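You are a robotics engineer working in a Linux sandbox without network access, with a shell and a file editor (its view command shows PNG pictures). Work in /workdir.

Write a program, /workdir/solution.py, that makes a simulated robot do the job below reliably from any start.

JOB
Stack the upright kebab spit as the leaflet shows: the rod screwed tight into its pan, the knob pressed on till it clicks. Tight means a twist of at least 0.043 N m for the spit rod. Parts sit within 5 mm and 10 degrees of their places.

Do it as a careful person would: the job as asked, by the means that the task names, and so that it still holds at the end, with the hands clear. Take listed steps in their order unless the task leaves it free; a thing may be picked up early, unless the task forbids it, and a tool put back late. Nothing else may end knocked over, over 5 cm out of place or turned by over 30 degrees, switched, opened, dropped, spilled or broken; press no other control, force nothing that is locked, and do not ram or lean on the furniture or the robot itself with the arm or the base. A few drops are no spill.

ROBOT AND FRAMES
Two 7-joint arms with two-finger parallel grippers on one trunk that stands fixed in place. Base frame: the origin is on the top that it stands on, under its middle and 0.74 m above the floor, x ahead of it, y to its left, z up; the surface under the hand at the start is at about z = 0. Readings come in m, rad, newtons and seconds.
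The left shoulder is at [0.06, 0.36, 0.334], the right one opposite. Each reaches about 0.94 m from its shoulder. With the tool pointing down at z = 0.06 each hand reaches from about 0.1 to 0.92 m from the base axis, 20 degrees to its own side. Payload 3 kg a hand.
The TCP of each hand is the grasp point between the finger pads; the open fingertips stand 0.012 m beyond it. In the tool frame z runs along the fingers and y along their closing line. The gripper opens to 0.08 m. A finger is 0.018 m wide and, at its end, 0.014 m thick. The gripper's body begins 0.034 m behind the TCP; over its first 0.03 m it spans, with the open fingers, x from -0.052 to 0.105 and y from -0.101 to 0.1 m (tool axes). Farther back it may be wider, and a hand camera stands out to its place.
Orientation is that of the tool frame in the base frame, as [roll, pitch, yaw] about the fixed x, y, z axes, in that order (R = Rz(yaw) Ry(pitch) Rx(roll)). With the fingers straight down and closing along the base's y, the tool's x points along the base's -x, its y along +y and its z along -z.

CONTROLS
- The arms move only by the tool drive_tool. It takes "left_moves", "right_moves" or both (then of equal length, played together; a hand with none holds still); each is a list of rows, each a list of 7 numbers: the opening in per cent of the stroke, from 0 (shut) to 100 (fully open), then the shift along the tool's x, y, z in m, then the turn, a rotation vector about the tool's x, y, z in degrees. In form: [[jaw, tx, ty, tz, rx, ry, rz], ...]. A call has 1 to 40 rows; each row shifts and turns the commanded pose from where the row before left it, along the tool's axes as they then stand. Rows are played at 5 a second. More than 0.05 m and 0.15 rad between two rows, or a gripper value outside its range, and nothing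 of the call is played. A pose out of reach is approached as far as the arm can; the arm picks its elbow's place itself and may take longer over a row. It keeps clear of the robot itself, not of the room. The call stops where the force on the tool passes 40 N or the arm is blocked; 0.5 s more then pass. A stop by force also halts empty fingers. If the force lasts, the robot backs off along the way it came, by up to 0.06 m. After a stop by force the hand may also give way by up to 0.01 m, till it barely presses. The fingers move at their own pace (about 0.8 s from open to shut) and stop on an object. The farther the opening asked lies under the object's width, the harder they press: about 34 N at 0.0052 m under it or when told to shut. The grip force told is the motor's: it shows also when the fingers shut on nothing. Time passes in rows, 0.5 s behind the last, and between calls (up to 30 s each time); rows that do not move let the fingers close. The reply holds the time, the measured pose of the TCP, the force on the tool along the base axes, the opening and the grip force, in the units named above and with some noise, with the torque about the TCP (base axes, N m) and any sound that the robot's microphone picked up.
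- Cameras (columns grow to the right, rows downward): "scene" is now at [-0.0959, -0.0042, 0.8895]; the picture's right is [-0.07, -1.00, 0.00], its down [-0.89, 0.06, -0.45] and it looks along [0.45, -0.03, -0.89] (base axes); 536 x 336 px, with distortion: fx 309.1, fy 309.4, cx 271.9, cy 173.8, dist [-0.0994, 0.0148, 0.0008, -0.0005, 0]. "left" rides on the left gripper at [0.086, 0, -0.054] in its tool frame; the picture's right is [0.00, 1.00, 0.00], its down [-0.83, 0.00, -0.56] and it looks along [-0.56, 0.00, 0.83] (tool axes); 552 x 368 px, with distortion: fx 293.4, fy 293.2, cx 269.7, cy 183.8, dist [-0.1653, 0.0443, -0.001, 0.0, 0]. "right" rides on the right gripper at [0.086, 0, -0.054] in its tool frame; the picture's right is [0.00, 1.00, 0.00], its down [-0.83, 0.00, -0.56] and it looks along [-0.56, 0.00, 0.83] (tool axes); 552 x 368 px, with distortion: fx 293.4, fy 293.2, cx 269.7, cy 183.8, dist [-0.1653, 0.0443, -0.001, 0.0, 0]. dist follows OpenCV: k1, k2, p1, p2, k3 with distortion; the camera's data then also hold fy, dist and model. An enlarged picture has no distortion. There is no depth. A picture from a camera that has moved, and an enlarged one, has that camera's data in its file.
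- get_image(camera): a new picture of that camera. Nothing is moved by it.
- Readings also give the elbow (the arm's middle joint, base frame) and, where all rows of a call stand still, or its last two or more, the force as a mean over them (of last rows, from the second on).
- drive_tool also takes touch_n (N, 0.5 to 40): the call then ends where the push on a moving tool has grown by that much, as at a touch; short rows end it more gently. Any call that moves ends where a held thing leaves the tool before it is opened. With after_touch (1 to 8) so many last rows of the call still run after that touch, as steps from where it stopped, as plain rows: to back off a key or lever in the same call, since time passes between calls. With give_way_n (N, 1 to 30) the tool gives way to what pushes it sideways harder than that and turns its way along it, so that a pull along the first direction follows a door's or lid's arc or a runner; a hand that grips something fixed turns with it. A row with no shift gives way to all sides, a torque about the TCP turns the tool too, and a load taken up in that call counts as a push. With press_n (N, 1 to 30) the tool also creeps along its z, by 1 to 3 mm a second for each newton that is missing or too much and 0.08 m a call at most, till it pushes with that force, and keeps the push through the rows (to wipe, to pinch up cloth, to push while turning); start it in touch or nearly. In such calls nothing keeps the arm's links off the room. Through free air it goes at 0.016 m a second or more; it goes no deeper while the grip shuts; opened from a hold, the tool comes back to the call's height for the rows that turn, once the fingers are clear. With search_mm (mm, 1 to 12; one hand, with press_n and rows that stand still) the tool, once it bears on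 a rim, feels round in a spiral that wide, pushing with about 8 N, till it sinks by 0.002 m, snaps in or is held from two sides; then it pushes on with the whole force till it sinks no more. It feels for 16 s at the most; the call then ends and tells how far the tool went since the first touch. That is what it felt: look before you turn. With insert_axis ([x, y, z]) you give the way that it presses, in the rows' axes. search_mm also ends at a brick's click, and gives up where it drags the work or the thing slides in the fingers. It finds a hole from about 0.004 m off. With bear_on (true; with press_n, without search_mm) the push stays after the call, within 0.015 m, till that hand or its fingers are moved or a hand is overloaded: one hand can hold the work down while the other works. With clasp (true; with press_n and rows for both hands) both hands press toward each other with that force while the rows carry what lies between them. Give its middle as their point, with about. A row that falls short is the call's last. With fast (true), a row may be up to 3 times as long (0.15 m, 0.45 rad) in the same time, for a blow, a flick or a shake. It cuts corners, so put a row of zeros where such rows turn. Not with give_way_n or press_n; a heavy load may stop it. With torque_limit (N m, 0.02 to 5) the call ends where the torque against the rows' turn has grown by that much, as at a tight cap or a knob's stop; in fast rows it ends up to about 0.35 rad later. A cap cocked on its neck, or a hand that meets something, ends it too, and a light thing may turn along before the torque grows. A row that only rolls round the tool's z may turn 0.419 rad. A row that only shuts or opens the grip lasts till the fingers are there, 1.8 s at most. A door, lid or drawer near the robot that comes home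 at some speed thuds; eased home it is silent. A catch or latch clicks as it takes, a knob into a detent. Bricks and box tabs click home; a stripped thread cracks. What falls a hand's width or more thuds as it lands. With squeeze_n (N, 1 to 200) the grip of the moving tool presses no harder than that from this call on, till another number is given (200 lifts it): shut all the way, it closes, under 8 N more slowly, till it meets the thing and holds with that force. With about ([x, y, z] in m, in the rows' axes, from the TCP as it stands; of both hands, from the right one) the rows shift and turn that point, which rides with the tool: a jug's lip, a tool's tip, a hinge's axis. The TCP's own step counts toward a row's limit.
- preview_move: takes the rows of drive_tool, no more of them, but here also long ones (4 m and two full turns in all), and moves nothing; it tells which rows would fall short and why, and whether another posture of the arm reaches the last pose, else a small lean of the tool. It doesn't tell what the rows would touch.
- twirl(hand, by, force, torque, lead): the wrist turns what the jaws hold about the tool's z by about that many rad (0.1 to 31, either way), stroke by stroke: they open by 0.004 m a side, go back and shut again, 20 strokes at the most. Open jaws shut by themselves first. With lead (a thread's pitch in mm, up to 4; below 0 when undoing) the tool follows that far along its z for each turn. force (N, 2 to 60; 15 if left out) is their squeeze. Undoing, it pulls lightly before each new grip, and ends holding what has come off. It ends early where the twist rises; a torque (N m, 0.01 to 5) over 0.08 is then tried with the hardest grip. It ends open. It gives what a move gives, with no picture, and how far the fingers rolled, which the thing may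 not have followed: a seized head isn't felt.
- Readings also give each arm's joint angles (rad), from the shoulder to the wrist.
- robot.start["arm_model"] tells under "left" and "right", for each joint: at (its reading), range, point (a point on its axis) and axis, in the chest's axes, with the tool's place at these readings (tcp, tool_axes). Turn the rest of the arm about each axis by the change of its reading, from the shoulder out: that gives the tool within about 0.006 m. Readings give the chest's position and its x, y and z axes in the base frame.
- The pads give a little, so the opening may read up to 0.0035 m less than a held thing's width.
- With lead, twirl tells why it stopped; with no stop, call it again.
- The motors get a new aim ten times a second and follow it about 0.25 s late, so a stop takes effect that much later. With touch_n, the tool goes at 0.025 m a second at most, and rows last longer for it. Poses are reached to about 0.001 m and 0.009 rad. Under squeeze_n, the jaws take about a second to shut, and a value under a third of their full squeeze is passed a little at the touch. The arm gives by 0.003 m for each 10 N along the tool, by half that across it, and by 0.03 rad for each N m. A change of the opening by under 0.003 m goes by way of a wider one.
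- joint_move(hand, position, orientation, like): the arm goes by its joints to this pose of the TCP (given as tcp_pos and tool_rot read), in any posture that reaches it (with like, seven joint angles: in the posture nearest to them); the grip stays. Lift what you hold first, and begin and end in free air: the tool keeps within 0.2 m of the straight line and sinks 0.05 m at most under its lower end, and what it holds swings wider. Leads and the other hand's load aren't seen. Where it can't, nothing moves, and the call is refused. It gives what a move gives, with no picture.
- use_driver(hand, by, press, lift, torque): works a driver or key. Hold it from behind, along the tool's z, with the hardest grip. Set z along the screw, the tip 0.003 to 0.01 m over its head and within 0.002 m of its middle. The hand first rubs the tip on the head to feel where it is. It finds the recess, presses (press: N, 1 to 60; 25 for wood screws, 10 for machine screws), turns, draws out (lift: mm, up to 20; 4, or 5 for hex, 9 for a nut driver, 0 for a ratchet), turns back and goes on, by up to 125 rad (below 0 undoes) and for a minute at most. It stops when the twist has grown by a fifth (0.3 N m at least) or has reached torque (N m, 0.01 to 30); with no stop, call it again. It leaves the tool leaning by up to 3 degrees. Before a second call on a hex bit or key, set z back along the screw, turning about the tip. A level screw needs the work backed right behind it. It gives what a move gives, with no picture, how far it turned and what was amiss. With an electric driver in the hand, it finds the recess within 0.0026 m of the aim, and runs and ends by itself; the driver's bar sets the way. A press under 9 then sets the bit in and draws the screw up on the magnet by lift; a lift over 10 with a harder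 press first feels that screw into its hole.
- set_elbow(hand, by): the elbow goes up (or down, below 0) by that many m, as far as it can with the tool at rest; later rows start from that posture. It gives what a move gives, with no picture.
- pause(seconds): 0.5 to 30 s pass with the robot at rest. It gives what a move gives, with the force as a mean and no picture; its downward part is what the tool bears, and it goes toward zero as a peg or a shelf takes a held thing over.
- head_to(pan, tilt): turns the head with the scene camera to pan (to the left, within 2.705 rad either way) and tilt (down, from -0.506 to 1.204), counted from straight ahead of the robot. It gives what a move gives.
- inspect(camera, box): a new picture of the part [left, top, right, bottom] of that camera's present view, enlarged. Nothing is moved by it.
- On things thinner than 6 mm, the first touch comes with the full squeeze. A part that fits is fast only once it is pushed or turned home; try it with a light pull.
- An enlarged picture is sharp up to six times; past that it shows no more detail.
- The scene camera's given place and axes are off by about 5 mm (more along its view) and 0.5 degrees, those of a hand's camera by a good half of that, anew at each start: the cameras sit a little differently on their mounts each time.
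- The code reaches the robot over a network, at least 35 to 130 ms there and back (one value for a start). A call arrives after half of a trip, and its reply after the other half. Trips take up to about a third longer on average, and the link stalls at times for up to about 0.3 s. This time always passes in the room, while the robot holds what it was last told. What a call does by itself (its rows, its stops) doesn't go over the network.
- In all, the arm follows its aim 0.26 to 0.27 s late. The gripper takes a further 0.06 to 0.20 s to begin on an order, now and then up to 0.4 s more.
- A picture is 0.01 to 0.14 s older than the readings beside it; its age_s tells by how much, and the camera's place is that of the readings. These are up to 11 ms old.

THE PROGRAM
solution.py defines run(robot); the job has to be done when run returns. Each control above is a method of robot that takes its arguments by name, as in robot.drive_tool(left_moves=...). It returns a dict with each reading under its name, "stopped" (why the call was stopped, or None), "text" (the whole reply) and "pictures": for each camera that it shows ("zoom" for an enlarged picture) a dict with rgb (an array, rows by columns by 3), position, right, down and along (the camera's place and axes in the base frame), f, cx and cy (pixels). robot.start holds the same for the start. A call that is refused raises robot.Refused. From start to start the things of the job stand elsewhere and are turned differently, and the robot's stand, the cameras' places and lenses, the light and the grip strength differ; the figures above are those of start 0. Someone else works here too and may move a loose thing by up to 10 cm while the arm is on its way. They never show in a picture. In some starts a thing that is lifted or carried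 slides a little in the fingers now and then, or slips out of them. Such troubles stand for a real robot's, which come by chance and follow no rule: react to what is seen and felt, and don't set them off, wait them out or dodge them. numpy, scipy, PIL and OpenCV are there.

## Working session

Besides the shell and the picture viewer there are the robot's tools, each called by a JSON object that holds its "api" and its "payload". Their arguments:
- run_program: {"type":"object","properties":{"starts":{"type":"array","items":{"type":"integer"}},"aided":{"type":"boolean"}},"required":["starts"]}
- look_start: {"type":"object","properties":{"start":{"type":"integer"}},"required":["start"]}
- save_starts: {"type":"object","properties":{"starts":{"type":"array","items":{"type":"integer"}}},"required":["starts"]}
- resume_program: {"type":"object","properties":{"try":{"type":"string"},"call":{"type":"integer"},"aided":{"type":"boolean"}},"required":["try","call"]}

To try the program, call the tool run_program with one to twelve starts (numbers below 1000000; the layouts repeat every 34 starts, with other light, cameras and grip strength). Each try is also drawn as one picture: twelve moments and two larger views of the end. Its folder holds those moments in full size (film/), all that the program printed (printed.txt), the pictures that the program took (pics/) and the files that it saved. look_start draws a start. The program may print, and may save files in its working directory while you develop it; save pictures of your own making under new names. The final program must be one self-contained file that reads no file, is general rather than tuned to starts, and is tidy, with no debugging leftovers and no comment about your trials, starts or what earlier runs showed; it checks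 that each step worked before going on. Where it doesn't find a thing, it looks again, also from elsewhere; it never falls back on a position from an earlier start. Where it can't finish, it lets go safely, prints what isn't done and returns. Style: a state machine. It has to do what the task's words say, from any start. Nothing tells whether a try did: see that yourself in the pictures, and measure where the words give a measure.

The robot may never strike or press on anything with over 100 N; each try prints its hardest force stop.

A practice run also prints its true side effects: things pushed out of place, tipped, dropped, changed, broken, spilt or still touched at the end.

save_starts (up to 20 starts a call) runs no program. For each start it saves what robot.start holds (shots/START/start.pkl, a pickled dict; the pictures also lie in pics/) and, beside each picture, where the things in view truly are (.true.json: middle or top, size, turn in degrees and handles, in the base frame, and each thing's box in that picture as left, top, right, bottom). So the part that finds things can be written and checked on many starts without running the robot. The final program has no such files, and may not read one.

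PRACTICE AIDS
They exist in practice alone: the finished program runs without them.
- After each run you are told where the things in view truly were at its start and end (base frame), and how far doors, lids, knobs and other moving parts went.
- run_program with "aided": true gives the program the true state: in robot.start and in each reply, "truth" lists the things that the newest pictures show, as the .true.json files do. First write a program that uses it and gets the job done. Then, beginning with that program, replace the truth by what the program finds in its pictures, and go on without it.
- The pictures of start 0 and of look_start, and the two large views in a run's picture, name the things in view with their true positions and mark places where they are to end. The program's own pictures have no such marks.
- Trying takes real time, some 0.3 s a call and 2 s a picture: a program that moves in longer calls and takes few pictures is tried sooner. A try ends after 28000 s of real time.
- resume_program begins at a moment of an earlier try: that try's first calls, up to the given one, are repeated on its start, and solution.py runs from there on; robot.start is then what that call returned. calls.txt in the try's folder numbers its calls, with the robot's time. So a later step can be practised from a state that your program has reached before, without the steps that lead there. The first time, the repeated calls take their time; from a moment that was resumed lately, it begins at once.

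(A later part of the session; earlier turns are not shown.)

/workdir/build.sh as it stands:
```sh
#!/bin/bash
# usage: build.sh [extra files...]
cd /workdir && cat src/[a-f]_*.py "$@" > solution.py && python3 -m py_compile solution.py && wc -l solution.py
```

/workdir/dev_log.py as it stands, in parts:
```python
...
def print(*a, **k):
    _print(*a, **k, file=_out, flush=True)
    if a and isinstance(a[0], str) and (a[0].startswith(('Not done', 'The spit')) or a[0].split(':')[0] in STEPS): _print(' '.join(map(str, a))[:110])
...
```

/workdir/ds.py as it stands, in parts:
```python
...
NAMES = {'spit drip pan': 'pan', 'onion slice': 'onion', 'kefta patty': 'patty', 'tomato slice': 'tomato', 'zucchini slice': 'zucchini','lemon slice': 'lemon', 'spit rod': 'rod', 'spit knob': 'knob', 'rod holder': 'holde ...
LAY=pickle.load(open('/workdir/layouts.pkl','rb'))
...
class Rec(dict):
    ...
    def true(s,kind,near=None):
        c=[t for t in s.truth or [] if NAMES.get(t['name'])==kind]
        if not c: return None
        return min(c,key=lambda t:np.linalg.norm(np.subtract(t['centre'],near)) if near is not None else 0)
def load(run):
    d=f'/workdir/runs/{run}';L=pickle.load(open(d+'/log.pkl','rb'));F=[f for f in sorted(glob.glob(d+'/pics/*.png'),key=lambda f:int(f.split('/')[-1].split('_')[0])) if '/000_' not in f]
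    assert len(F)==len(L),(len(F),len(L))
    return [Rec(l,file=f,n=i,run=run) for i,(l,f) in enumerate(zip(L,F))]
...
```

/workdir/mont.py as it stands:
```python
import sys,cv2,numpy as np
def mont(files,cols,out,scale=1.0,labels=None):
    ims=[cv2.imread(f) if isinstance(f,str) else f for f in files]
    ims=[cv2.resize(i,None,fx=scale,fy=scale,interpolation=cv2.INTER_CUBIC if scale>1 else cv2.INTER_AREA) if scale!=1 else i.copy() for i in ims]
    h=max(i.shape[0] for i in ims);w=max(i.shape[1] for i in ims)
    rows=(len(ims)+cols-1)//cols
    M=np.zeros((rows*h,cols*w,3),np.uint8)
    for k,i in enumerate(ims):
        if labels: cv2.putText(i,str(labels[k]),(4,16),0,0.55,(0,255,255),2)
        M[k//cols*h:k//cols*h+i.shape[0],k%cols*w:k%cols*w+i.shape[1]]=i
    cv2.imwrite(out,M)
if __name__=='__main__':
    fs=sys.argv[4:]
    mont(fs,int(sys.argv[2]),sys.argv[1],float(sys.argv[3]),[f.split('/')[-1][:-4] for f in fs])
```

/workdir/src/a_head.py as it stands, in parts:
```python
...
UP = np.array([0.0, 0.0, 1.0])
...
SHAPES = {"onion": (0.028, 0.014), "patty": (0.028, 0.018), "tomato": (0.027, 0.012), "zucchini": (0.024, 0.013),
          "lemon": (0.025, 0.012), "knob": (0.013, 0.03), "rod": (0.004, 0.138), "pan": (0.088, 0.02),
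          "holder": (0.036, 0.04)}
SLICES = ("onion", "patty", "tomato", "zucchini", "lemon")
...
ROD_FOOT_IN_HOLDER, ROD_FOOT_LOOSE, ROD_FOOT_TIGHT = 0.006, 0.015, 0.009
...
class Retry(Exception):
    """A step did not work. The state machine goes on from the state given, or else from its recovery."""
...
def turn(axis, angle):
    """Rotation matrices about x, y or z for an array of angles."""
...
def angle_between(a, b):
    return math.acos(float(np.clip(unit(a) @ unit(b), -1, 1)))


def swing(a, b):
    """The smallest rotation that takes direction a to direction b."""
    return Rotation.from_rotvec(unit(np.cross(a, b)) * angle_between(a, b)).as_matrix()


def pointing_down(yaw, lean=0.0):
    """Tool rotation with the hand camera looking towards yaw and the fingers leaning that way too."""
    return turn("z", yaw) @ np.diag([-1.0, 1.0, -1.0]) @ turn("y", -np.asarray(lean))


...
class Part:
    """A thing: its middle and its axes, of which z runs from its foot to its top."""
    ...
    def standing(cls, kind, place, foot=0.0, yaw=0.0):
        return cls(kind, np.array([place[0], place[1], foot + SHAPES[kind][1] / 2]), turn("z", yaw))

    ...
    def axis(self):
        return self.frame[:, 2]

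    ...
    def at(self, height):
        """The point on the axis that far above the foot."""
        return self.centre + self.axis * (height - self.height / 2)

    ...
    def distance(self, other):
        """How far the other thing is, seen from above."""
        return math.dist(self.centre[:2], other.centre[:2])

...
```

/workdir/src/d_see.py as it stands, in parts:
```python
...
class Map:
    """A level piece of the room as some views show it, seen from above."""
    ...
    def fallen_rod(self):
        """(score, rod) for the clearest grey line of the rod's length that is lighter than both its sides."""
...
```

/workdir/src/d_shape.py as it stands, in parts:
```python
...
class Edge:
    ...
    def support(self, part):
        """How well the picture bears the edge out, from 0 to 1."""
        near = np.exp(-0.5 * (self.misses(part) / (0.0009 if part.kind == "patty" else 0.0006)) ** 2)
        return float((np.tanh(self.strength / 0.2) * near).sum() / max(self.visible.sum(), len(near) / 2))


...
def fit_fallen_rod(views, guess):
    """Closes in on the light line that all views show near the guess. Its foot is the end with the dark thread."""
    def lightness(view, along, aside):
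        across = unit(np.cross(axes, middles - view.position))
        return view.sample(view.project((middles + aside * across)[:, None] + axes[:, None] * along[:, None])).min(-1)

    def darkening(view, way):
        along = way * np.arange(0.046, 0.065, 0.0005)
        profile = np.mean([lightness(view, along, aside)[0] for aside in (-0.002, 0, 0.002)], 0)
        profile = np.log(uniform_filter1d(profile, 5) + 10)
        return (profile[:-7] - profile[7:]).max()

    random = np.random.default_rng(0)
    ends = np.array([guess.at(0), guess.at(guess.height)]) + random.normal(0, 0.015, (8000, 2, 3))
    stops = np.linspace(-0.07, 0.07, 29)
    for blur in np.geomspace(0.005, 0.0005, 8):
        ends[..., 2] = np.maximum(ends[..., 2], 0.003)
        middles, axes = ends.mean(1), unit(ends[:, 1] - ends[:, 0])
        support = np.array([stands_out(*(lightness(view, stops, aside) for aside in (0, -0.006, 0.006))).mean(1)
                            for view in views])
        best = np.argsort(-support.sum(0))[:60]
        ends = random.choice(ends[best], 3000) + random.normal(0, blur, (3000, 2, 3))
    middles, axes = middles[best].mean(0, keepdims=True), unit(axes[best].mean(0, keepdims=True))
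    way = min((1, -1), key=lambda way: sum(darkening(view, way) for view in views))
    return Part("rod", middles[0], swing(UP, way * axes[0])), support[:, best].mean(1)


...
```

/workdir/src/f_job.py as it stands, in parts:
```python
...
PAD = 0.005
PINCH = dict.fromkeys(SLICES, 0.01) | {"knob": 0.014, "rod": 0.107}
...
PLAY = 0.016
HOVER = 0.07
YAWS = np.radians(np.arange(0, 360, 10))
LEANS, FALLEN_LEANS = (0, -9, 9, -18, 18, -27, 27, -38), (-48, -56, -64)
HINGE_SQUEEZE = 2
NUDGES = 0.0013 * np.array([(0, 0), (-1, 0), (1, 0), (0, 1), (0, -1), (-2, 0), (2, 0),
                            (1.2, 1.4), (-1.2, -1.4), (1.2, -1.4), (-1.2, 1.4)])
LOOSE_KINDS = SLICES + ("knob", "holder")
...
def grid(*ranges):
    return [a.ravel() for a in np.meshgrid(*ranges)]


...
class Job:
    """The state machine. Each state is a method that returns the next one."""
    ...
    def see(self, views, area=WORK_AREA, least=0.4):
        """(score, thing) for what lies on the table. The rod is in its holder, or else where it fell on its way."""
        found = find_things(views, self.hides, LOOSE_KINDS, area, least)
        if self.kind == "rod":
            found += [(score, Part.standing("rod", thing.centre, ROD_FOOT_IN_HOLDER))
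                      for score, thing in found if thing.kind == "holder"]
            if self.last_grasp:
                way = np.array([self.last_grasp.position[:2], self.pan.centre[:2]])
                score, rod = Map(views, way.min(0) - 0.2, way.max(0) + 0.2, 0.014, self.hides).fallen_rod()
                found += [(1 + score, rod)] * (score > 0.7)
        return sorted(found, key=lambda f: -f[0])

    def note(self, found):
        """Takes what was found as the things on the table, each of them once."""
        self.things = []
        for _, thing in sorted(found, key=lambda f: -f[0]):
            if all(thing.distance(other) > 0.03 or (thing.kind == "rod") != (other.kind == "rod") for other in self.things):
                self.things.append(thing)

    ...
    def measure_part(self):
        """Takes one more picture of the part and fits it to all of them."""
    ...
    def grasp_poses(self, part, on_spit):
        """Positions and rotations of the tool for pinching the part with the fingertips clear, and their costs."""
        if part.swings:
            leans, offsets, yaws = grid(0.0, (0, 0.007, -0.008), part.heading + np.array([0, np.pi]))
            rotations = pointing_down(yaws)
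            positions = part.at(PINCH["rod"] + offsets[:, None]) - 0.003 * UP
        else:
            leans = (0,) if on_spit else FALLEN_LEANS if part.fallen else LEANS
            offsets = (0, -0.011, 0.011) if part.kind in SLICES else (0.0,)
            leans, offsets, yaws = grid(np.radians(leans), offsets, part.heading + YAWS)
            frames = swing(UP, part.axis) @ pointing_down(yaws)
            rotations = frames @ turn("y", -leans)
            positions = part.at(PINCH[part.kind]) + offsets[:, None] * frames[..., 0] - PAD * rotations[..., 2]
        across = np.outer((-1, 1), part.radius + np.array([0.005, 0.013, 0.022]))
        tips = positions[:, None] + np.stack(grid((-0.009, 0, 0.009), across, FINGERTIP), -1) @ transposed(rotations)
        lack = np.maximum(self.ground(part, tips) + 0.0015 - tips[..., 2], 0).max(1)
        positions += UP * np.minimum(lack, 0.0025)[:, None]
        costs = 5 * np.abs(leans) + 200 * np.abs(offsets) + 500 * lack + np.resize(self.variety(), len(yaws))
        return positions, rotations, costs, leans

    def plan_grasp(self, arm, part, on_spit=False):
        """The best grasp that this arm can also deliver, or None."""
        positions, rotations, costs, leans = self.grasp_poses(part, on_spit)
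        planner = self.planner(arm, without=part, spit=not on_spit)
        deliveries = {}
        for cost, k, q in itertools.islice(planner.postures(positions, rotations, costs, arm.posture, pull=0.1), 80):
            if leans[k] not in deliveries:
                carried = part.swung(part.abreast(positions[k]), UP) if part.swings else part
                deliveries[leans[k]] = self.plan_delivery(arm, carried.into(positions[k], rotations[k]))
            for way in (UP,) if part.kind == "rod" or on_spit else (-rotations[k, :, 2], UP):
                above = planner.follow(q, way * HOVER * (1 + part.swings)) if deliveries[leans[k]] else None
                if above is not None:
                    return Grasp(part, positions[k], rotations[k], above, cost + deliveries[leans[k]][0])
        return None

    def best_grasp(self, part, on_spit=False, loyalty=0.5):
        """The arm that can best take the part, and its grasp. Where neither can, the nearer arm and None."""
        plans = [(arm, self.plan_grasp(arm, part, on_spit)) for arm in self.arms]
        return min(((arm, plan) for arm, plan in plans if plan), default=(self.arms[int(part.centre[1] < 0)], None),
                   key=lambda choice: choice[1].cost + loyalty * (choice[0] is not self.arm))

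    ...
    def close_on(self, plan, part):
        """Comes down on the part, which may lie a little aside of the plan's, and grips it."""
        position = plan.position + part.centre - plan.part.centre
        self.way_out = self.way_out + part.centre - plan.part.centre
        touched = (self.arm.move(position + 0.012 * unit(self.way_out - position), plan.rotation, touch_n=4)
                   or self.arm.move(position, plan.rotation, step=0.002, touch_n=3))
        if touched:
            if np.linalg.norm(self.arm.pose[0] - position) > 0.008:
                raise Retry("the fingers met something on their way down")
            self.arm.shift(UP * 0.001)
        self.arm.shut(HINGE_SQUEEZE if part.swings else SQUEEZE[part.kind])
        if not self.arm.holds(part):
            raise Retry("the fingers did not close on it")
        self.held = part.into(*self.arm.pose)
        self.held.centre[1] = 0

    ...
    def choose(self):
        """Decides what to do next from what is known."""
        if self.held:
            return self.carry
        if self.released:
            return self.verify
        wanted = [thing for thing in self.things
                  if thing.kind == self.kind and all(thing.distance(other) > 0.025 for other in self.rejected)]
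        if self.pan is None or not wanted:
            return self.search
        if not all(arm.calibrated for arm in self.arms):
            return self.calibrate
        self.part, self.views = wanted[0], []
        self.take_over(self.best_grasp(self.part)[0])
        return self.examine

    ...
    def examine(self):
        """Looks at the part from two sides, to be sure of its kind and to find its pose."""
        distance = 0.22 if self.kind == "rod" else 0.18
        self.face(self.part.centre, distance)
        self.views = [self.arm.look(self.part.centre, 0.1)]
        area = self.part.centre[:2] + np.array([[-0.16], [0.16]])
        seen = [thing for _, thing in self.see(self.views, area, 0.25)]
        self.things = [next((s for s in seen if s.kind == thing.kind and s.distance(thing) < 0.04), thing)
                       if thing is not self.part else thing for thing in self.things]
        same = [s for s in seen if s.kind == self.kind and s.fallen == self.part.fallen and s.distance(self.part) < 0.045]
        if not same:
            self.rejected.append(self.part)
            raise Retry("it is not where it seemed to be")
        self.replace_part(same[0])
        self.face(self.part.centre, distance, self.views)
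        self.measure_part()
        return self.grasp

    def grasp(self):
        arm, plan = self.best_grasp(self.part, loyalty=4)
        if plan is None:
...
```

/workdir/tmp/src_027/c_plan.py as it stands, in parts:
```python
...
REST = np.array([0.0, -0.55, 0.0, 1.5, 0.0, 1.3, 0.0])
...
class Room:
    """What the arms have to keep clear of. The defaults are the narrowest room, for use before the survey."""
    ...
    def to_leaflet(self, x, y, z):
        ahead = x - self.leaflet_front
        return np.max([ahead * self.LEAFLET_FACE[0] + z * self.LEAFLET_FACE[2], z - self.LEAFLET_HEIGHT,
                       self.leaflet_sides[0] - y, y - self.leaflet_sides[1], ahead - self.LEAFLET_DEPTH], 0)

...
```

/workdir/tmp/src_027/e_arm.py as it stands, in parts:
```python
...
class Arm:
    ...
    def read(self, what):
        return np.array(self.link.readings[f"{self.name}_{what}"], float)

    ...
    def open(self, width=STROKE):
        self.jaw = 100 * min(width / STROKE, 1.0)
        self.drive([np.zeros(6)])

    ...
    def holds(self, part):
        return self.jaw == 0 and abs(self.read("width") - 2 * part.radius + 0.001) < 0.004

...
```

```bash
cd /workdir && cat ds.py; echo ----; cat t43.py | head -50; echo ----; grep -l "plan_grasp\|best_grasp" t*.py; ls shots | tr '\n' ' '; python3 - <<'E'
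import json,glob
f=sorted(glob.glob('shots/0/pics/*scene*.true.json'))[0]
print(open(f).read()[:1500])
E
```

```text
import pickle,glob,sys,json,time
for f in sorted(glob.glob('/workdir/src/[a-f]_*.py')): exec(compile(open(f).read(),f,'exec'))
from mont import mont
np.set_printoptions(precision=4,suppress=True,linewidth=180)
NAMES = {'spit drip pan': 'pan', 'onion slice': 'onion', 'kefta patty': 'patty', 'tomato slice': 'tomato', 'zucchini slice': 'zucchini','lemon slice': 'lemon', 'spit rod': 'rod', 'spit knob': 'knob', 'rod holder': 'holder'}
LAY=pickle.load(open('/workdir/layouts.pkl','rb'))
import functools
@functools.cache
def cast(run,cam): return colour_cast(dict(rgb=cv2.imread(f'/workdir/runs/{run}/pics/000_{cam}.png')[...,::-1]))
def layout(run): return LAY.get(int(run.split('start')[1])%34)
class Rec(dict):
    __getattr__=dict.get
    def view(s,mount=None):
        pic=dict(s.pic,rgb=cv2.imread(s.file)[...,::-1]);return View(pic,cast(s.run,s.cam),s.tool,np.zeros(6) if mount is None else mount)
    def true(s,kind,near=None):
        c=[t for t in s.truth or [] if NAMES.get(t['name'])==kind]
        if not c: return None
        return min(c,key=lambda t:np.linalg.norm(np.subtract(t['centre'],near)) if near is not None else 0)
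def load(run):
    d=f'/workdir/runs/{run}';L=pickle.load(open(d+'/log.pkl','rb'));F=[f for f in sorted(glob.glob(d+'/pics/*.png'),key=lambda f:int(f.split('/')[-1].split('_')[0])) if '/000_' not in f]
    assert len(F)==len(L),(len(F),len(L))
    return [Rec(l,file=f,n=i,run=run) for i,(l,f) in enumerate(zip(L,F))]
def bgr(v): return np.ascontiguousarray(np.clip(v.image,0,255).astype(np.uint8)[...,::-1])
def dots(im,px,col=(0,255,0),r=1):
    for u in np.reshape(px,(-1,2)):
        if np.isfinite(u).all() and np.abs(u).max()<5000: cv2.circle(im,(int(round(u[0]*8)),int(round(u[1]*8))),r*8,col,-1,cv2.LINE_AA,3)
    return im
RUNS=[r.split('/')[-2] for r in sorted(glob.glob('/workdir/runs/*/log.pkl')) if int(r.split('/')[-2][:3])>=20]
----
exec(open('shapefit.py').read()); ims=[]
R=load('028_start50'); L=[r for r in R if r.state=='lying' and r.kind=='knob']; V=[r.view(r.mount) for r in L]; t=L[0].true('knob'); c=np.array(t['centre'])
T=find_things(V[:1],None,LOOSE_KINDS,c[:2]+[[-.16],[.16]],.25); print([(round(s,2),p.kind,p.centre) for s,p in T]); g=T[0][1]
print('upright',fit_resting(V,g)[1])
for f in turn("z", np.radians(np.arange(0, 360, 30))) @ turn("y", np.pi / 2):
    p,s=fit_resting(V,Part('knob',g.centre,f)); print(s.round(2),((p.centre-c)*1000).round(1),round(math.degrees(p.heading)),round(math.degrees(angle_between(p.axis,UP))))
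t0=time.time(); p,s=fit_loose(V,g); print(time.time()-t0)
cv2.imwrite('tmp/a.png',np.hstack([cv2.resize(draw(v,p,1.8)[100:270,190:360],None,fx=2.5,fy=2.5) for v in V]))
----
t5.py
0 1 10 11 12 13 14 15 16 17 18 19 2 3 4 5 6 7 8 9 {"time_s": 0.0, "things": [{"name": "spit drip pan", "centre": [0.264, -0.046, 0.01], "size": [0.175, 0.175, 0.02], "yaw": 101.0, "tilt": 0, "foot_top_z": [0.0, 0.02], "box": [248, 173, 306, 227]}, {"name": "onion slice", "centre": [0.494, -0.321, 0.007], "size": [0.056, 0.056, 0.014], "yaw": -35.0, "tilt": 0, "foot_top_z": [0.0, 0.014], "box": [343, 126, 360, 141]}, {"name": "kefta patty", "centre": [0.222, 0.302, 0.009], "size": [0.056, 0.056, 0.018], "yaw": 115.0, "tilt": 0, "foot_top_z": [0.0, 0.018], "box": [154, 210, 173, 229]}, {"name": "tomato slice", "centre": [0.236, -0.327, 0.014], "size": [0.054, 0.054, 0.012], "yaw": -103.0, "tilt": 0, "foot_top_z": [0.008, 0.02], "box": [360, 193, 377, 211]}, {"name": "kefta patty", "centre": [0.456, 0.171, 0.017], "size": [0.056, 0.056, 0.018], "yaw": -129.0, "tilt": 0, "foot_top_z": [0.008, 0.026], "box": [199, 141, 216, 157]}, {"name": "zucchini slice", "centre": [0.365, -0.398, 0.007], "size": [0.048, 0.048, 0.013], "yaw": 1.0, "tilt": 0, "foot_top_z": [0.0, 0.013], "box": [374, 158, 388, 172]}, {"name": "kefta patty", "centre": [0.428, 0.024, 0.009], "size": [0.056, 0.056, 0.018], "yaw": 38.0, "tilt": 0, "foot_top_z": [0.0, 0.018], "box": [244, 147, 261, 162]}, {"name": "lemon slice", "centre": [0.367, -0.321, 0.014], "size": [0.05, 0.05, 0.012], "yaw": -180.0, "tilt": 0, "foot_top_z": [0.008, 0.02], "box": [351, 157, 367, 172]}, {"name": "spit rod", "centre": [0.411, 0.33, 0.075], "size": [0.008, 0.008, 0.138], "yaw": -111
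```

```bash
cd /workdir && cat > offjob.py <<'E'
exec(open('/workdir/ds.py').read())
class Fake:
    class Refused(Exception): pass
    def __init__(s,n): s.start=pickle.load(open(f'/workdir/shots/{n}/start.pkl','rb'))
def make(n,step=0):
    job=Job(Fake(n)); T=json.load(open(sorted(glob.glob(f'/workdir/shots/{n}/pics/*scene*.true.json'))[0]))['things']
    T=LAY.get(n,T) if isinstance(LAY.get(n),list) else T
    lf=[t for t in T if 'leaflet' in t['name']]
    if lf:
        x,y,_=lf[0]['centre']; job.room=Room(y+.572,.71,x-.105,(y-.218,y+.218))
    for t in T:
        k=NAMES.get(t['name'])
        if not k: continue
        p=Part(k,np.array(t['centre']),np.eye(3))
        if k=='pan': job.pan=p
        else: job.things.append(p)
    for a in job.arms: job.link.readings[f'{a.name}_joint angles']=REST
    job.step=step
    return job
E
cat > t44.py <<'E'
exec(open('offjob.py').read())
rng=np.random.default_rng(1); kind=sys.argv[1]; ok=0;N=0
for n in range(20):
    job=make(n,0 if kind=='rod' else 8); src=[t for t in job.things if t.kind==kind]
    if not src or job.pan is None: print(n,'missing'); continue
    job.things=[t for t in job.things if t.kind==('holder') or kind=='rod' and t.kind!='rod']; out=[]
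    for i in range(3):
        for _ in range(200):
            c=src[0].centre+(job.pan.centre-src[0].centre)*rng.uniform(0,1)+rng.normal(0,.04,3); c[2]=SHAPES[kind][0]
            p=Part(kind,c,turn('z',rng.uniform(0,6.28))@turn('y',np.pi/2))
            if all(math.dist(p.at(h*p.height)[:2],t.centre[:2])>t.radius+p.radius for h in (0,.25,.5,.75,1) for t in job.things+[job.pan]) and job.room.to_leaflet(*c)>.02: break
        job.things.append(p); t0=time.time(); arm,plan=job.best_grasp(p); job.things.pop(); N+=1; ok+=plan is not None
        out.append(f"{c[:2].round(2)} "+(f"{arm.name[0]} c={plan.cost:.1f} rel={math.degrees(math.asin(-p.axis@plan.rotation[:,0])):.0f}/{math.degrees(angle_between(-p.axis,plan.rotation[:,2])):.0f}" if plan else 'NONE')+f' {time.time()-t0:.1f}s')
    print(n,' | '.join(out))
print(ok,N)
E
python3 -c "
import pickle;L=pickle.load(open('layouts.pkl','rb'));print(type(L[0]),str(L[0])[:300])"; python3 t44.py knob
```

```text
<class 'list'> [{'name': 'spit drip pan', 'centre': [0.264, -0.046, 0.01], 'size': [0.175, 0.175, 0.02], 'yaw': 101.0, 'tilt': 0, 'foot_top_z': [0.0, 0.02]}, {'name': 'onion slice', 'centre': [0.494, -0.321, 0.007], 'size': [0.056, 0.056, 0.014], 'yaw': -35.0, 'tilt': 0, 'foot_top_z': [0.0, 0.014]}, {'name': 'keft
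0 [ 0.37 -0.08] NONE 0.0s | [ 0.43 -0.14] NONE 0.0s | [ 0.37 -0.1 ] NONE 0.0s
1 [0.44 0.01] NONE 0.0s | [ 0.49 -0.01] NONE 0.0s | [ 0.44 -0.04] NONE 0.0s
2 [0.47 0.05] NONE 0.0s | [0.46 0.07] NONE 0.0s | [0.47 0.13] NONE 0.0s
3 [ 0.18 -0.21] NONE 0.0s | [ 0.17 -0.21] NONE 0.0s | [ 0.26 -0.16] NONE 0.0s
4 [0.48 0.01] NONE 0.0s | [ 0.48 -0.05] NONE 0.0s | [0.47 0.04] NONE 0.0s
5 [0.42 0.06] NONE 0.0s | [0.39 0.03] NONE 0.0s | [ 0.42 -0.03] NONE 0.0s
6 [0.37 0.05] NONE 0.0s | [0.38 0.03] NONE 0.0s | [0.38 0.05] NONE 0.0s
7 [0.35 0.08] NONE 0.0s | [0.43 0.07] NONE 0.0s | [ 0.46 -0.01] NONE 0.0s
8 [ 0.4  -0.04] NONE 0.0s | [ 0.45 -0.08] NONE 0.0s | [0.42 0.  ] NONE 0.0s
9 [0.45 0.22] NONE 0.0s | [0.45 0.22] NONE 0.0s | [0.46 0.18] NONE 0.0s
10 [0.44 0.02] NONE 0.0s | [0.46 0.06] NONE 0.0s | [0.46 0.09] NONE 0.0s
11 [ 0.3  -0.01] NONE 0.0s | [ 0.3  -0.08] NONE 0.0s | [ 0.23 -0.06] NONE 0.0s
12 [0.21 0.05] NONE 0.0s | [0.24 0.15] NONE 0.0s | [0.24 0.15] NONE 0.0s
13 [ 0.34 -0.11] NONE 0.0s | [ 0.33 -0.16] NONE 0.0s | [ 0.32 -0.13] NONE 0.0s
14 [0.33 0.07] NONE 0.0s | [0.42 0.05] NONE 0.0s | [ 0.41 -0.01] NONE 0.0s
15 [0.41 0.03] NONE 0.0s | [ 0.29 -0.07] NONE 0.0s | [0.4  0.01] NONE 0.0s
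16 [ 0.34 -0.1 ] NONE 0.0s | [ 0.48 -0.29] NONE 0.0s | [ 0.39 -0.28] NONE 0.0s
17 [ 0.22 -0.05] NONE 0.0s | [ 0.13 -0.1 ] NONE 0.0s | [ 0.25 -0.03] NONE 0.0s
18 [ 0.16 -0.04] NONE 0.0s | [0.19 0.  ] NONE 0.0s | [0.17 0.05] NONE 0.0s
19 [ 0.49 -0.14] NONE 0.0s | [ 0.43 -0.19] NONE 0.0s | [ 0.4  -0.21] NONE 0.0s
0 60
```

```bash
cd /workdir && sed -i 's/(-48, -56, -64)/(56, 64, 72)/' src/f_job.py && python3 t44.py knob
```

```text
0 [ 0.37 -0.08] NONE 0.0s | [ 0.43 -0.14] l c=7.5 rel=56/56 0.5s | [ 0.37 -0.1 ] l c=15.6 rel=72/72 0.3s
1 [0.44 0.01] NONE 0.0s | [ 0.49 -0.01] NONE 0.0s | [ 0.44 -0.04] NONE 0.0s
2 [0.47 0.05] NONE 0.0s | [0.46 0.07] NONE 0.0s | [0.47 0.13] NONE 0.0s
3 [ 0.18 -0.21] l c=16.6 rel=72/72 0.1s | [ 0.17 -0.21] l c=7.6 rel=56/56 0.3s | [ 0.26 -0.16] l c=7.3 rel=56/56 0.3s
4 [0.48 0.01] NONE 0.0s | [ 0.48 -0.05] l c=9.3 rel=56/56 0.4s | [0.47 0.04] NONE 0.0s
5 [0.42 0.06] l c=17.4 rel=72/72 0.2s | [0.39 0.03] r c=18.7 rel=56/56 0.3s | [ 0.42 -0.03] NONE 0.0s
6 [0.37 0.05] l c=7.2 rel=56/56 0.4s | [0.38 0.03] l c=7.2 rel=56/56 0.4s | [0.38 0.05] l c=7.3 rel=56/56 0.4s
7 [0.35 0.08] l c=10.5 rel=72/72 0.3s | [0.43 0.07] l c=7.5 rel=56/56 0.4s | [ 0.46 -0.01] l c=11.0 rel=72/72 0.3s
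8 [ 0.4  -0.04] l c=15.6 rel=72/72 0.3s | [ 0.45 -0.08] l c=10.2 rel=56/56 0.3s | [0.42 0.  ] l c=16.2 rel=72/72 0.3s
9 [0.45 0.22] l c=17.5 rel=72/72 0.2s | [0.45 0.22] NONE 0.0s | [0.46 0.18] NONE 0.0s
10 [0.44 0.02] l c=10.7 rel=72/72 0.4s | [0.46 0.06] l c=9.8 rel=72/72 0.4s | [0.46 0.09] r c=15.5 rel=72/72 0.3s
11 [ 0.3  -0.01] l c=7.5 rel=56/56 0.4s | [ 0.3  -0.08] l c=7.3 rel=56/56 0.4s | [ 0.23 -0.06] r c=8.1 rel=56/56 0.4s
12 [0.21 0.05] r c=8.2 rel=56/56 0.4s | [0.24 0.15] r c=7.4 rel=56/56 0.7s | [0.24 0.15] l c=8.1 rel=56/56 0.4s
13 [ 0.34 -0.11] l c=15.7 rel=72/72 0.3s | [ 0.33 -0.16] r c=7.7 rel=56/56 0.3s | [ 0.32 -0.13] l c=15.6 rel=72/72 0.3s
14 [0.33 0.07] l c=7.2 rel=56/56 0.3s | [0.42 0.05] l c=7.3 rel=56/56 0.4s | [ 0.41 -0.01] l c=7.5 rel=56/56 0.3s
15 [0.41 0.03] l c=7.2 rel=56/56 0.3s | [ 0.29 -0.07] NONE 0.0s | [0.4  0.01] l c=15.6 rel=72/72 0.2s
16 [ 0.34 -0.1 ] l c=7.3 rel=56/56 0.3s | [ 0.48 -0.29] l c=9.9 rel=72/72 0.3s | [ 0.39 -0.28] l c=7.5 rel=56/56 0.3s
17 [ 0.22 -0.05] r c=8.4 rel=56/56 0.3s | [ 0.13 -0.1 ] l c=9.0 rel=72/72 0.5s | [ 0.25 -0.03] NONE 0.0s
18 [ 0.16 -0.04] l c=15.5 rel=72/72 0.3s | [0.19 0.  ] NONE 0.0s | [0.17 0.05] r c=15.5 rel=72/72 0.3s
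19 [ 0.49 -0.14] l c=10.9 rel=56/56 0.3s | [ 0.43 -0.19] l c=9.0 rel=72/72 0.3s | [ 0.4  -0.21] l c=7.5 rel=56/56 0.4s
45 60
```

```bash
cd /workdir && for p in 023 024 025 026 027; do python3 brief.py $p 2>/dev/null | grep -E "^==|fit_held|slip|left the|not where"; done | cut -c1-170; grep -il "slip\|slid" runs/02[0-7]*/printed.txt runs/02[0-7]*/calls.txt | head; tail -5 runs/027_start41/calls.txt | cut -c1-200
```

```text
== 023_start34
== 024_start35
    fit_held d=[-0.4 0.7 6.6] tip=[-0. -0.4] s=[0.89] err [-1.6 -0.5 1. ] tilt 2
== 024_start36
== 024_start37
    fit_held d=[ 0.4 -0.8 5.2] tip=[-0.4 0.1] s=[0.86] err [ 1. -1.2 1. ] tilt 0
== 024_start38
== 024_start39
    fit_held d=[-3.2 -0.1 0.2] tip=[-0.8 -0.2] s=[0.9] err [-0.2 -0.3 0.6] tilt 0
== 024_start40
   patty: it is not where it seemed to be
   patty: it is not where it seemed to be
   patty: it is not where it seemed to be
== 025_start39
== 026_start39
== 027_start41
== 027_start42
== 027_start43
== 027_start44
    fit_held d=[-2. -0.3 -0. ] tip=[5.6 1.5] s=[0.91] err [-0.3 0. 0.7] tilt 7
== 027_start45
    fit_held d=[-0.9 0.2 -0.8] tip=[5. 1.] s=[0.76] err [0.1 0.3 1.7] tilt 0
== 027_start46
== 027_start47
== 027_start48
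306 676.4 s inspect
307 676.6 s inspect
308 678.2 s drive_tool
309 680.6 s joint_move
310 682.3 s joint_move
```

```bash
cd /workdir && cp -r src tmp/src_029 && python3 - <<'E'
import re
p='src/f_job.py'; s=open(p).read()
s=s.replace('''LEANS, FALLEN_LEANS = (0, -9, 9, -18, 18, -27, 27, -38), (56, 64, 72)
HINGE_SQUEEZE = 2
''','''LEANS = (0, -9, 9, -18, 18, -27, 27, -38)
FALLEN_LEANS = {"knob": (56, 64, 72), "rod": (64, 72, 81, 90, 99, 108)}
HINGE_SQUEEZE = 1
''')
a=s.index('        if part.swings:\n            leans, offsets'); b=s.index('        across = np.outer((-1, 1)')
s=s[:a]+'''        leans = (0,) if on_spit else FALLEN_LEANS[part.kind] if part.fallen else LEANS
        offsets = (0, -0.011, 0.011) if part.kind in SLICES else (0.0,)
        leans, offsets, yaws = grid(np.radians(leans), offsets, part.heading + YAWS)
        frames = swing(UP, part.axis) @ pointing_down(yaws)
        rotations = frames @ turn("y", -leans)
        positions = part.at(PINCH[part.kind]) + offsets[:, None] * frames[..., 0] - PAD * rotations[..., 2]
'''+s[b:]
s=s.replace("positions += UP * np.minimum(lack, 0.0025)[:, None]","positions += UP * np.minimum(lack, 0.007 if part.swings else 0.0025)[:, None]")
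s=s.replace("way * HOVER * (1 + part.swings))","way * (SWING_HEIGHT if part.swings else HOVER))")
s=s.replace("HOVER = 0.07\n","HOVER, SWING_HEIGHT = 0.07, 0.12\n")
a=s.index('        if self.kind == "rod":\n            found += [(score, Part.standing'); b=s.index('    def note(')
s=s[:a]+'''        if self.kind != "rod":
            return found
        if self.last_grasp:
            way = np.array([self.last_grasp.position[:2], self.pan.centre[:2]])
            score, rod = Map(views, way.min(0) - 0.2, way.max(0) + 0.2, 0.014, self.hides).fallen_rod()
            if score > 0.7 and self.promising(rod):
                return found + [(score, rod)]
        return found + [(score, Part.standing("rod", thing.centre, ROD_FOOT_IN_HOLDER))
                        for score, thing in found if thing.kind == "holder"]

    def promising(self, thing):
        """Whether it is of the kind wanted and has not already proved to be something else."""
        return thing.kind == self.kind and all(thing.distance(other) > 0.025 for other in self.rejected)

'''+s[b:]
s=s.replace('''        wanted = [thing for thing in self.things
                  if thing.kind == self.kind and all(thing.distance(other) > 0.025 for other in self.rejected)]
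''','''        wanted = [thing for thing in self.things if self.promising(thing)]
''')
s=s.replace('''        self.measure_part()
        self.close_on(plan, self.part)
''','''        self.measure_part()
        if angle_between(self.part.axis, plan.part.axis) > math.radians(8):
            raise Retry("it lies otherwise than it seemed to", self.grasp)
        self.close_on(plan, self.part)
''')
s=s.replace('''        if not self.arm.holds(part):
            raise Retry("the fingers did not close on it")''','''        if not self.arm.holds(part):
            self.rejected.append(part)
            raise Retry("the fingers did not close on it")''')
open(p,'w').write(s)
p='src/d_shape.py'; s=open(p).read()
s=s.replace("best = np.argsort(-support.sum(0))[:60]","best = np.argsort(8 * middles[:, 2] - support.sum(0))[:60]")
open(p,'w').write(s)
E
python3 t44.py rod; cat t42.py | head -30
```

```text
0 [0.37 0.15] r c=11.6 rel=64/64 0.6s | [0.33 0.19] l c=12.1 rel=81/81 0.5s | [0.35 0.15] r c=11.6 rel=64/64 0.8s
1 [0.35 0.09] l c=11.3 rel=64/64 0.5s | [0.36 0.03] l c=20.3 rel=72/72 0.5s | [0.47 0.09] l c=11.8 rel=64/64 0.5s
2 [0.4  0.25] l c=11.5 rel=64/64 0.5s | [0.41 0.33] l c=12.1 rel=81/81 0.4s | [0.39 0.33] l c=14.0 rel=81/81 0.5s
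3 [0.33 0.33] r c=12.1 rel=64/64 0.8s | [0.29 0.17] l c=20.5 rel=64/64 0.5s | [0.18 0.24] r c=12.0 rel=72/72 1.2s
4 [0.32 0.22] r c=11.7 rel=81/81 0.6s | [0.29 0.29] r c=31.8 rel=81/99 1.4s | [0.27 0.19] r c=11.6 rel=81/81 1.2s
5 [0.29 0.26] l c=12.0 rel=64/64 0.4s | [0.31 0.27] l c=11.4 rel=64/64 0.4s | [0.32 0.13] l c=11.5 rel=72/72 0.5s
6 [0.4  0.34] l c=11.8 rel=64/64 0.4s | [0.3  0.23] l c=12.0 rel=64/64 0.6s | [0.28 0.16] r c=11.3 rel=64/64 0.6s
7 [0.3  0.21] r c=12.1 rel=90/90 0.8s | [0.28 0.16] r c=11.4 rel=64/64 0.9s | [0.34 0.15] l c=11.4 rel=72/72 0.4s
8 [0.22 0.26] r c=18.4 rel=72/108 0.6s | [0.35 0.1 ] l c=11.3 rel=64/64 0.5s | [0.26 0.12] r c=12.1 rel=72/72 1.1s
9 [0.36 0.42] r c=12.3 rel=72/72 0.9s | [0.41 0.36] r c=12.4 rel=81/81 0.7s | [0.38 0.41] l c=12.0 rel=64/64 0.4s
10 [0.28 0.15] r c=11.8 rel=81/81 0.8s | [0.27 0.22] r c=13.9 rel=81/81 0.8s | [0.27 0.21] r c=13.9 rel=81/81 1.0s
exec(open('shapefit.py').read()); exec(open('rodlib.py').read()); ims=[]; P={}
for run in [r for r in RUNS if r[:3] in('028',)]:
    R=load(run); L=[r for r in R if r.state=='lying' and r.kind=='rod']; t=L[0].true('rod'); c=np.array(t['centre']); V=[r.view(r.mount) for r in L]
    s,g=Map(V[:1],c[:2]-.16,c[:2]+.16,.014).fallen_rod(); p,s=fit_fallen_rod(V,g)
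    ax=p.axis*(-1 if run[-2:] in('51','68') else 1); P[run]=(c,ax)
    for v in V:
        side=unit(np.cross(ax,c-v.position)); h,u=np.meshgrid(np.arange(-.08,.08,.000125),np.arange(-.006,.006,.000125)[::1])
        im=v.sample(v.project(c+h[...,None]*ax+u[...,None]*side))[...,::-1].astype(np.uint8).copy()
        for k in(-.069,-.058,.052,.069): cv2.line(im,(int((k+.08)/.000125),0),(int((k+.08)/.000125),8),(0,255,0),1)
        ims.append(cv2.resize(im,(1280,72)))
cv2.imwrite('tmp/a.png',np.vstack(ims)); pickle.dump(P,open('tmp/rods.pkl','wb'))Traceback (most recent call last):
  File "/workdir/t44.py", line 13, in <module>
    out.append(f"{c[:2].round(2)} "+(f"{arm.name[0]} c={plan.cost:.1f} rel={math.degrees(math.asin(-p.axis@plan.rotation[:,0])):.0f}/{math.degrees(angle_between(-p.axis,plan.rotation[:,2])):.0f}" if plan else 'NONE')+f' {time.time()-t0:.1f}s')
                                                                                         ~~~~~~~~~^^^^^^^^^^^^^^^^^^^^^^^^^^^^
ValueError: math domain error
```

```bash
cd /workdir && ./build.sh dev_log.py dev_slip.py
```

```text
1683 solution.py
```

{"api": "run_program", "payload": {"starts": [69,70,71], "aided": true}}

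```text
start 69: the program ran to its end; ended at 303 s after 205 calls; force stops 0; side effects: none; picture: runs/030_start69/film.png
truly, at the start (base frame, m): spit drip pan middle [0.339, -0.057, 0.01], turned -3.0 degrees; onion slice middle [0.564, -0.319, 0.007], turned 138.0 degrees; kefta patty middle [0.485, 0.245, 0.015], turned -14.0 degrees; tomato slice middle [0.177, -0.061, 0.006], turned 176.0 degrees; kefta patty middle [0.258, 0.136, 0.017], turned 178.0 degrees; zucchini slice middle [0.376, -0.277, 0.015], turned -94.0 degrees; kefta patty middle [0.12, 0.13, 0.009], turned 23.0 degrees; lemon slice middle [0.477, -0.198, 0.006], turned 92.0 degrees; spit rod middle [0.43, 0.334, 0.075], turned -80.0 degrees; spit knob middle [0.476, 0.019, 0.015], turned 57.0 degrees; leaflet middle [0.619, -0.04, 0.133], turned -90.0 degrees; rod holder middle [0.43, 0.334, 0.02], turned -80.0 degrees; meat board middle [0.37, 0.18, 0.004], turned -90.0 degrees; vegetable board middle [0.372, -0.299, 0.004], turned -72.0 degrees
truly, at the end (base frame, m): spit drip pan middle [0.339, 0.001, 0.01], turned -4.0 degrees; onion slice middle [0.564, -0.319, 0.007], turned 138.0 degrees; kefta patty middle [0.485, 0.245, 0.015], turned -14.0 degrees; tomato slice middle [0.177, -0.061, 0.006], turned 176.0 degrees; kefta patty middle [0.258, 0.136, 0.017], turned 178.0 degrees; zucchini slice middle [0.376, -0.277, 0.015], turned -94.0 degrees; kefta patty middle [0.12, 0.13, 0.009], turned 23.0 degrees; lemon slice middle [0.477, -0.198, 0.006], turned 92.0 degrees; spit rod middle [0.489, 0.311, 0.004], turned -66.0 degrees; spit knob middle [0.476, 0.019, 0.015], turned 57.0 degrees; window sash middle [0.217, 0.653, 0.775], turned to 0.0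 degrees (shut 0.0, open 80.0); second left window handle middle [0.779, -0.465, 0.637], turned to 0.0 degrees (shut 0.0, open 90.0); second left window sash middle [0.853, -0.211, 0.775], turned to 0.0 degrees (shut 0.0, open 80.0)
truly, parts that move: window sash turns from 0 (shut) to 80 (open) degrees: 0 at the start, 0 to 0 on the way, 0 at the end; second left window sash turns from 0 (shut) to 80 (open) degrees: 0 at the start, 0 to 0 on the way, 0 at the end; second left window handle turns from 0 (shut) to 90 (open) degrees: 0 at the start, 0 to 0 on the way, 0 at the end
rod: the pictures of the pan do not agree
rod: it slipped from the fingers
rod: it is not on the spit
rod: it does not show in the fingers as it should
rod: it does not show in the fingers as it should
rod: it does not show in the fingers as it should
rod: it does not show in the fingers as it should
rod: it does not show in the fingers as it should
rod: it does not show in the fingers as it should
rod: it does not show in the fingers as it should
rod: it does not show in the fingers as it should
Not done: rod, onion, patty, tomato, patty, zucchini, patty, lemon, knob

start 70: the program ran to its end; ended at 551 s after 313 calls; force stops 0; side effects: none; picture: runs/030_start70/film.png
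truly, at the start (base frame, m): spit drip pan middle [0.356, 0.097, 0.01], turned -95.0 degrees; onion slice middle [0.311, -0.208, 0.015], turned 134.0 degrees; kefta patty middle [0.227, 0.277, 0.015], turned 55.0 degrees; tomato slice middle [0.17, -0.049, 0.006], turned -125.0 degrees; kefta patty middle [0.286, 0.407, 0.009], turned 48.0 degrees; zucchini slice middle [0.099, -0.137, 0.007], turned 117.0 degrees; kefta patty middle [0.149, 0.091, 0.009], turned -1.0 degrees; lemon slice middle [0.5, -0.232, 0.006], turned 57.0 degrees; spit rod middle [0.434, 0.406, 0.075], turned -76.0 degrees; spit knob middle [0.485, 0.12, 0.015], turned 65.0 degrees; leaflet middle [0.619, 0.06, 0.133], turned -90.0 degrees; rod holder middle [0.434, 0.406, 0.02], turned -76.0 degrees; meat board middle [0.37, 0.28, 0.004], turned -90.0 degrees; vegetable board middle [0.339, -0.162, 0.004], turned -91.0 degrees
truly, at the end (base frame, m): spit drip pan middle [0.356, 0.097, 0.01], turned -95.0 degrees; onion slice middle [0.311, -0.208, 0.015], turned 134.0 degrees; kefta patty middle [0.227, 0.277, 0.015], turned 55.0 degrees; tomato slice middle [0.17, -0.049, 0.006], turned -125.0 degrees; kefta patty middle [0.286, 0.407, 0.009], turned 48.0 degrees; zucchini slice middle [0.099, -0.137, 0.007], turned 117.0 degrees; kefta patty middle [0.149, 0.091, 0.009], turned -1.0 degrees; lemon slice middle [0.5, -0.232, 0.006], turned 57.0 degrees; spit rod middle [0.485, 0.278, 0.012], turned 102.0 degrees; spit knob middle [0.485, 0.12, 0.015], turned 65.0 degrees; second left window handle middle [0.779, -0.365, 0.637], turned to 0.0 degrees (shut 0.0, open 90.0)
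truly, parts that move: second left window sash turns from 0 (shut) to 80 (open) degrees: 0 at the start, 0 to 0 on the way, 0 at the end; second left window handle turns from 0 (shut) to 90 (open) degrees: 0 at the start, 0 to 0 on the way, 0 at the end
rod: it slipped from the fingers
rod: it is not on the spit
rod: neither hand can take it
rod: the fingers did not close on it
rod: the fingers did not close on it
rod: neither hand can take it
rod: it is not where it seemed to be
rod: neither hand can take it
rod: it is not where it seemed to be
rod: neither hand can take it
rod: it is not where it seemed to be
Not done: rod, onion, patty, tomato, patty, zucchini, patty, lemon, knob

start 71: the program ran to its end; ended at 545 s after 276 calls; force stops 1, the hardest at 40 N; side effects: none; picture: runs/030_start71/film.png
truly, at the start (base frame, m): spit drip pan middle [0.248, 0.053, 0.01], turned 170.0 degrees; onion slice middle [0.326, -0.103, 0.013], turned 12.0 degrees; kefta patty middle [0.439, 0.239, 0.017], turned 174.0 degrees; tomato slice middle [0.231, -0.13, 0.012], turned 41.0 degrees; kefta patty middle [0.623, 0.281, 0.009], turned -73.0 degrees; zucchini slice middle [0.267, -0.35, 0.007], turned -105.0 degrees; kefta patty middle [0.432, -0.038, 0.009], turned -113.0 degrees; lemon slice middle [0.437, 0.068, 0.006], turned 32.0 degrees; spit rod middle [0.289, 0.388, 0.075], turned -94.0 degrees; spit knob middle [0.207, -0.242, 0.015], turned 71.0 degrees; leaflet middle [0.623, -0.01, 0.133], turned -89.0 degrees; rod holder middle [0.289, 0.388, 0.02], turned -94.0 degrees; meat board middle [0.37, 0.23, 0.004], turned -90.0 degrees; vegetable board middle [0.34, -0.205, 0.004], turned -88.0 degrees
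truly, at the end (base frame, m): spit drip pan middle [0.248, 0.053, 0.01], turned 170.0 degrees; onion slice middle [0.326, -0.103, 0.013], turned 12.0 degrees; kefta patty middle [0.439, 0.239, 0.017], turned 174.0 degrees; tomato slice middle [0.231, -0.13, 0.012], turned 41.0 degrees; kefta patty middle [0.623, 0.281, 0.009], turned -73.0 degrees; zucchini slice middle [0.267, -0.35, 0.007], turned -105.0 degrees; kefta patty middle [0.432, -0.038, 0.009], turned -113.0 degrees; lemon slice middle [0.437, 0.068, 0.006], turned 32.0 degrees; spit rod middle [0.245, 0.098, 0.017], turned 151.0 degrees; spit knob middle [0.207, -0.242, 0.015], turned 71.0 degrees; second left window handle middle [0.779, -0.415, 0.637], turned to 0.0 degrees (shut 0.0, open 90.0); window sash middle [0.217, 0.703, 0.775], turned to 0.0 degrees (shut 0.0, open 80.0)
truly, parts that move: window sash turns from 0 (shut) to 80 (open) degrees: 0 at the start, 0 to 0 on the way, 0 at the end; second left window sash turns from 0 (shut) to 80 (open) degrees: 0 at the start, 0 to 0 on the way, 0 at the end; second left window handle turns from 0 (shut) to 90 (open) degrees: 0 at the start, 0 to 0 on the way, 0 at the end
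rod: it slipped from the fingers
rod: it is not on the spit
rod: it lies otherwise than it seemed to
rod: the fingers did not close on it
rod: the fingers did not close on it
rod: the fingers did not close on it
rod: the fingers met something on their way down
rod: it lies otherwise than it seemed to
rod: the fingers met something on their way down
rod: the fingers did not close on it
rod: it is not where it seemed to be
Not done: rod, onion, patty, tomato, patty, zucchini, patty, lemon, knob
```

```bash
cd /workdir && for s in 69 70 71; do echo == $s; sed -n '/SLIPPED/,$p' runs/030_start$s/log.txt | grep -v "THINGS\|s survey\|s recover\|verify\|on_spit" | cut -c1-210 | head -24; done
```

```text
== 69
SLIPPED rod [0.414  0.2739 0.1876]
rod: it slipped from the fingers
rod: it is not on the spit
      fit_loose rod [0.487  0.3099 0.003 ] tilt 90.0 s=[0.96 0.99] err [-1.  -0.1 -1. ] tilt 90
  HOVER rod left lean=18 cost=13.2 z=0.0118
      fit_loose rod [0.4894 0.3098 0.0037] tilt 90.5 s=[0.98 0.96 0.96] err [ 1.4 -0.2 -0.3] tilt 90
  RAISE before [0.525  0.3257 0.0154] 0.0072 17.5 [([0.488, 0.309, 0.004], 90)]
  RAISE after [0.5254 0.3255 0.1355] 0.0072 17.3 [([0.489, 0.309, 0.124], 90)]
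   guess [0.5253 0.3255 0.0845]
      fit_pan carry d=[-0.  -0.5] s=[0.71] err [ 0.3 -1.6  0. ] tilt 0
      fit_held_rod None
rod: it does not show in the fingers as it should
      fit_pan carry d=[-0.2  0.7] s=[0.74] err [ 0.1 -0.8  0. ] tilt 0
      fit_held_rod None
rod: it does not show in the fingers as it should
      fit_pan carry d=[-0.5 -0.1] s=[0.73] err [-0.5 -0.9  0. ] tilt 0
      fit_held_rod None
rod: it does not show in the fingers as it should
      fit_pan carry d=[-0.  0.] s=[0.73] err [-0.5 -0.9  0. ] tilt 0
      fit_held_rod None
rod: it does not show in the fingers as it should
      fit_pan carry d=[ 0.6 -0.2] s=[0.72] err [ 0.1 -1.1  0. ] tilt 0
      fit_held_rod None
rod: it does not show in the fingers as it should
== 70
SLIPPED rod [0.4052 0.2943 0.1879]
rod: it slipped from the fingers
rod: it is not on the spit
      fit_loose rod [0.4839 0.2775 0.0099] tilt 88.6 s=[0.95 0.99] err [-1.1 -0.5 -2.1] tilt 90
rod: neither hand can take it
      fit_loose rod [0.4329 0.4051 0.075 ] tilt 0.0 s=[0.88 0.88] err [-52.1 127.1  63. ] tilt 90
  HOVER rod left lean=0 cost=1.7 z=0.1120
      fit_loose rod [0.4329 0.4051 0.075 ] tilt 0.0 s=[0.88 0.88 0.94] err [-52.1 127.1  63. ] tilt 90
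rod: the fingers did not close on it
232s search rod right pics=60 cpu=14.6
      fit_loose rod [0.4327 0.4049 0.075 ] tilt 0.0 s=[0.92 0.9 ] err [-52.3 126.9  63. ] tilt 90
  HOVER rod left lean=0 cost=3.2 z=0.1120
      fit_loose rod [0.4327 0.4051 0.075 ] tilt 0.0 s=[0.9  0.89 0.9 ] err [-52.3 127.1  63. ] tilt 90
rod: the fingers did not close on it
      fit_loose rod [0.4823 0.2725 0.0033] tilt 89.9 s=[0.93 1.  ] err [-2.7 -5.5 -8.7] tilt 90
rod: neither hand can take it
347s search rod right pics=86 cpu=12.8
rod: it is not where it seemed to be
      fit_loose rod [0.4875 0.2783 0.0133] tilt 92.7 s=[0.83 0.95] err [2.5 0.3 1.3] tilt 90
rod: neither hand can take it
440s search rod right pics=110 cpu=16.8
rod: it is not where it seemed to be
      fit_loose rod [0.4862 0.2748 0.0069] tilt 92.5 s=[0.94 0.97] err [ 1.2 -3.2 -5.1] tilt 90
rod: neither hand can take it
== 71
SLIPPED rod [0.261  0.1624 0.1851]
rod: it slipped from the fingers
rod: it is not on the spit
      fit_loose rod [0.2381 0.0985 0.0076] tilt 86.6 s=[1.   0.96] err [-6.9  0.5 -9.4] tilt 97
  HOVER rod right lean=23 cost=19.3 z=0.0179
      fit_loose rod [0.2422 0.0967 0.0146] tilt 97.8 s=[1.   0.97 0.97] err [-2.8 -1.3 -2.4] tilt 97
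rod: it lies otherwise than it seemed to
  HOVER rod right lean=8 cost=28.3 z=-0.0029
      fit_loose rod [0.2423 0.0965 0.0151] tilt 98.0 s=[1.   0.97 0.97 0.97] err [-2.7 -1.5 -1.9] tilt 97
    [grasp] drive_tool t=176.2 p=[0.2185 0.0658 0.0286] F=[1.  1.4 0.7] w=0.0241  stopped in row 5 (right hand): TOUCH []
rod: the fingers did not close on it
      fit_loose rod [0.2882 0.3862 0.075 ] tilt 0.0 s=[0.82 0.78] err [ 43.2 288.2  58. ] tilt 97
  HOVER rod right lean=-9 cost=3.3 z=0.1119
      fit_loose rod [0.2884 0.3862 0.075 ] tilt 0.0 s=[0.78 0.81 0.8 ] err [ 43.4 288.2  58. ] tilt 97
rod: the fingers did not close on it
284s search rod right pics=52 cpu=14.4
      fit_loose rod [0.2882 0.3861 0.075 ] tilt 0.0 s=[0.8  0.89] err [ 43.2 288.1  58. ] tilt 97
  HOVER rod right lean=9 cost=4.0 z=0.1119
      fit_loose rod [0.2883 0.3861 0.075 ] tilt 0.0 s=[0.8  0.89 0.92] err [ 43.3 288.1  58. ] tilt 97
rod: the fingers did not close on it
      fit_loose rod [0.2421 0.0969 0.0152] tilt 98.1 s=[0.97 1.  ] err [-2.9 -1.1 -1.8] tilt 97
  HOVER rod right lean=8 cost=18.8 z=-0.0032
      fit_loose rod [0.2444 0.0984 0.0166] tilt 96.7 s=[1.   0.96 1.  ] err [-0.6  0.4 -0.4] tilt 97
    [grasp] drive_tool t=358.8 p=[0.222  0.0692 0.0313] F=[-0.1  0.3  0.6] w=0.0242  stopped in row 5 (right hand): TOUCH []
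```

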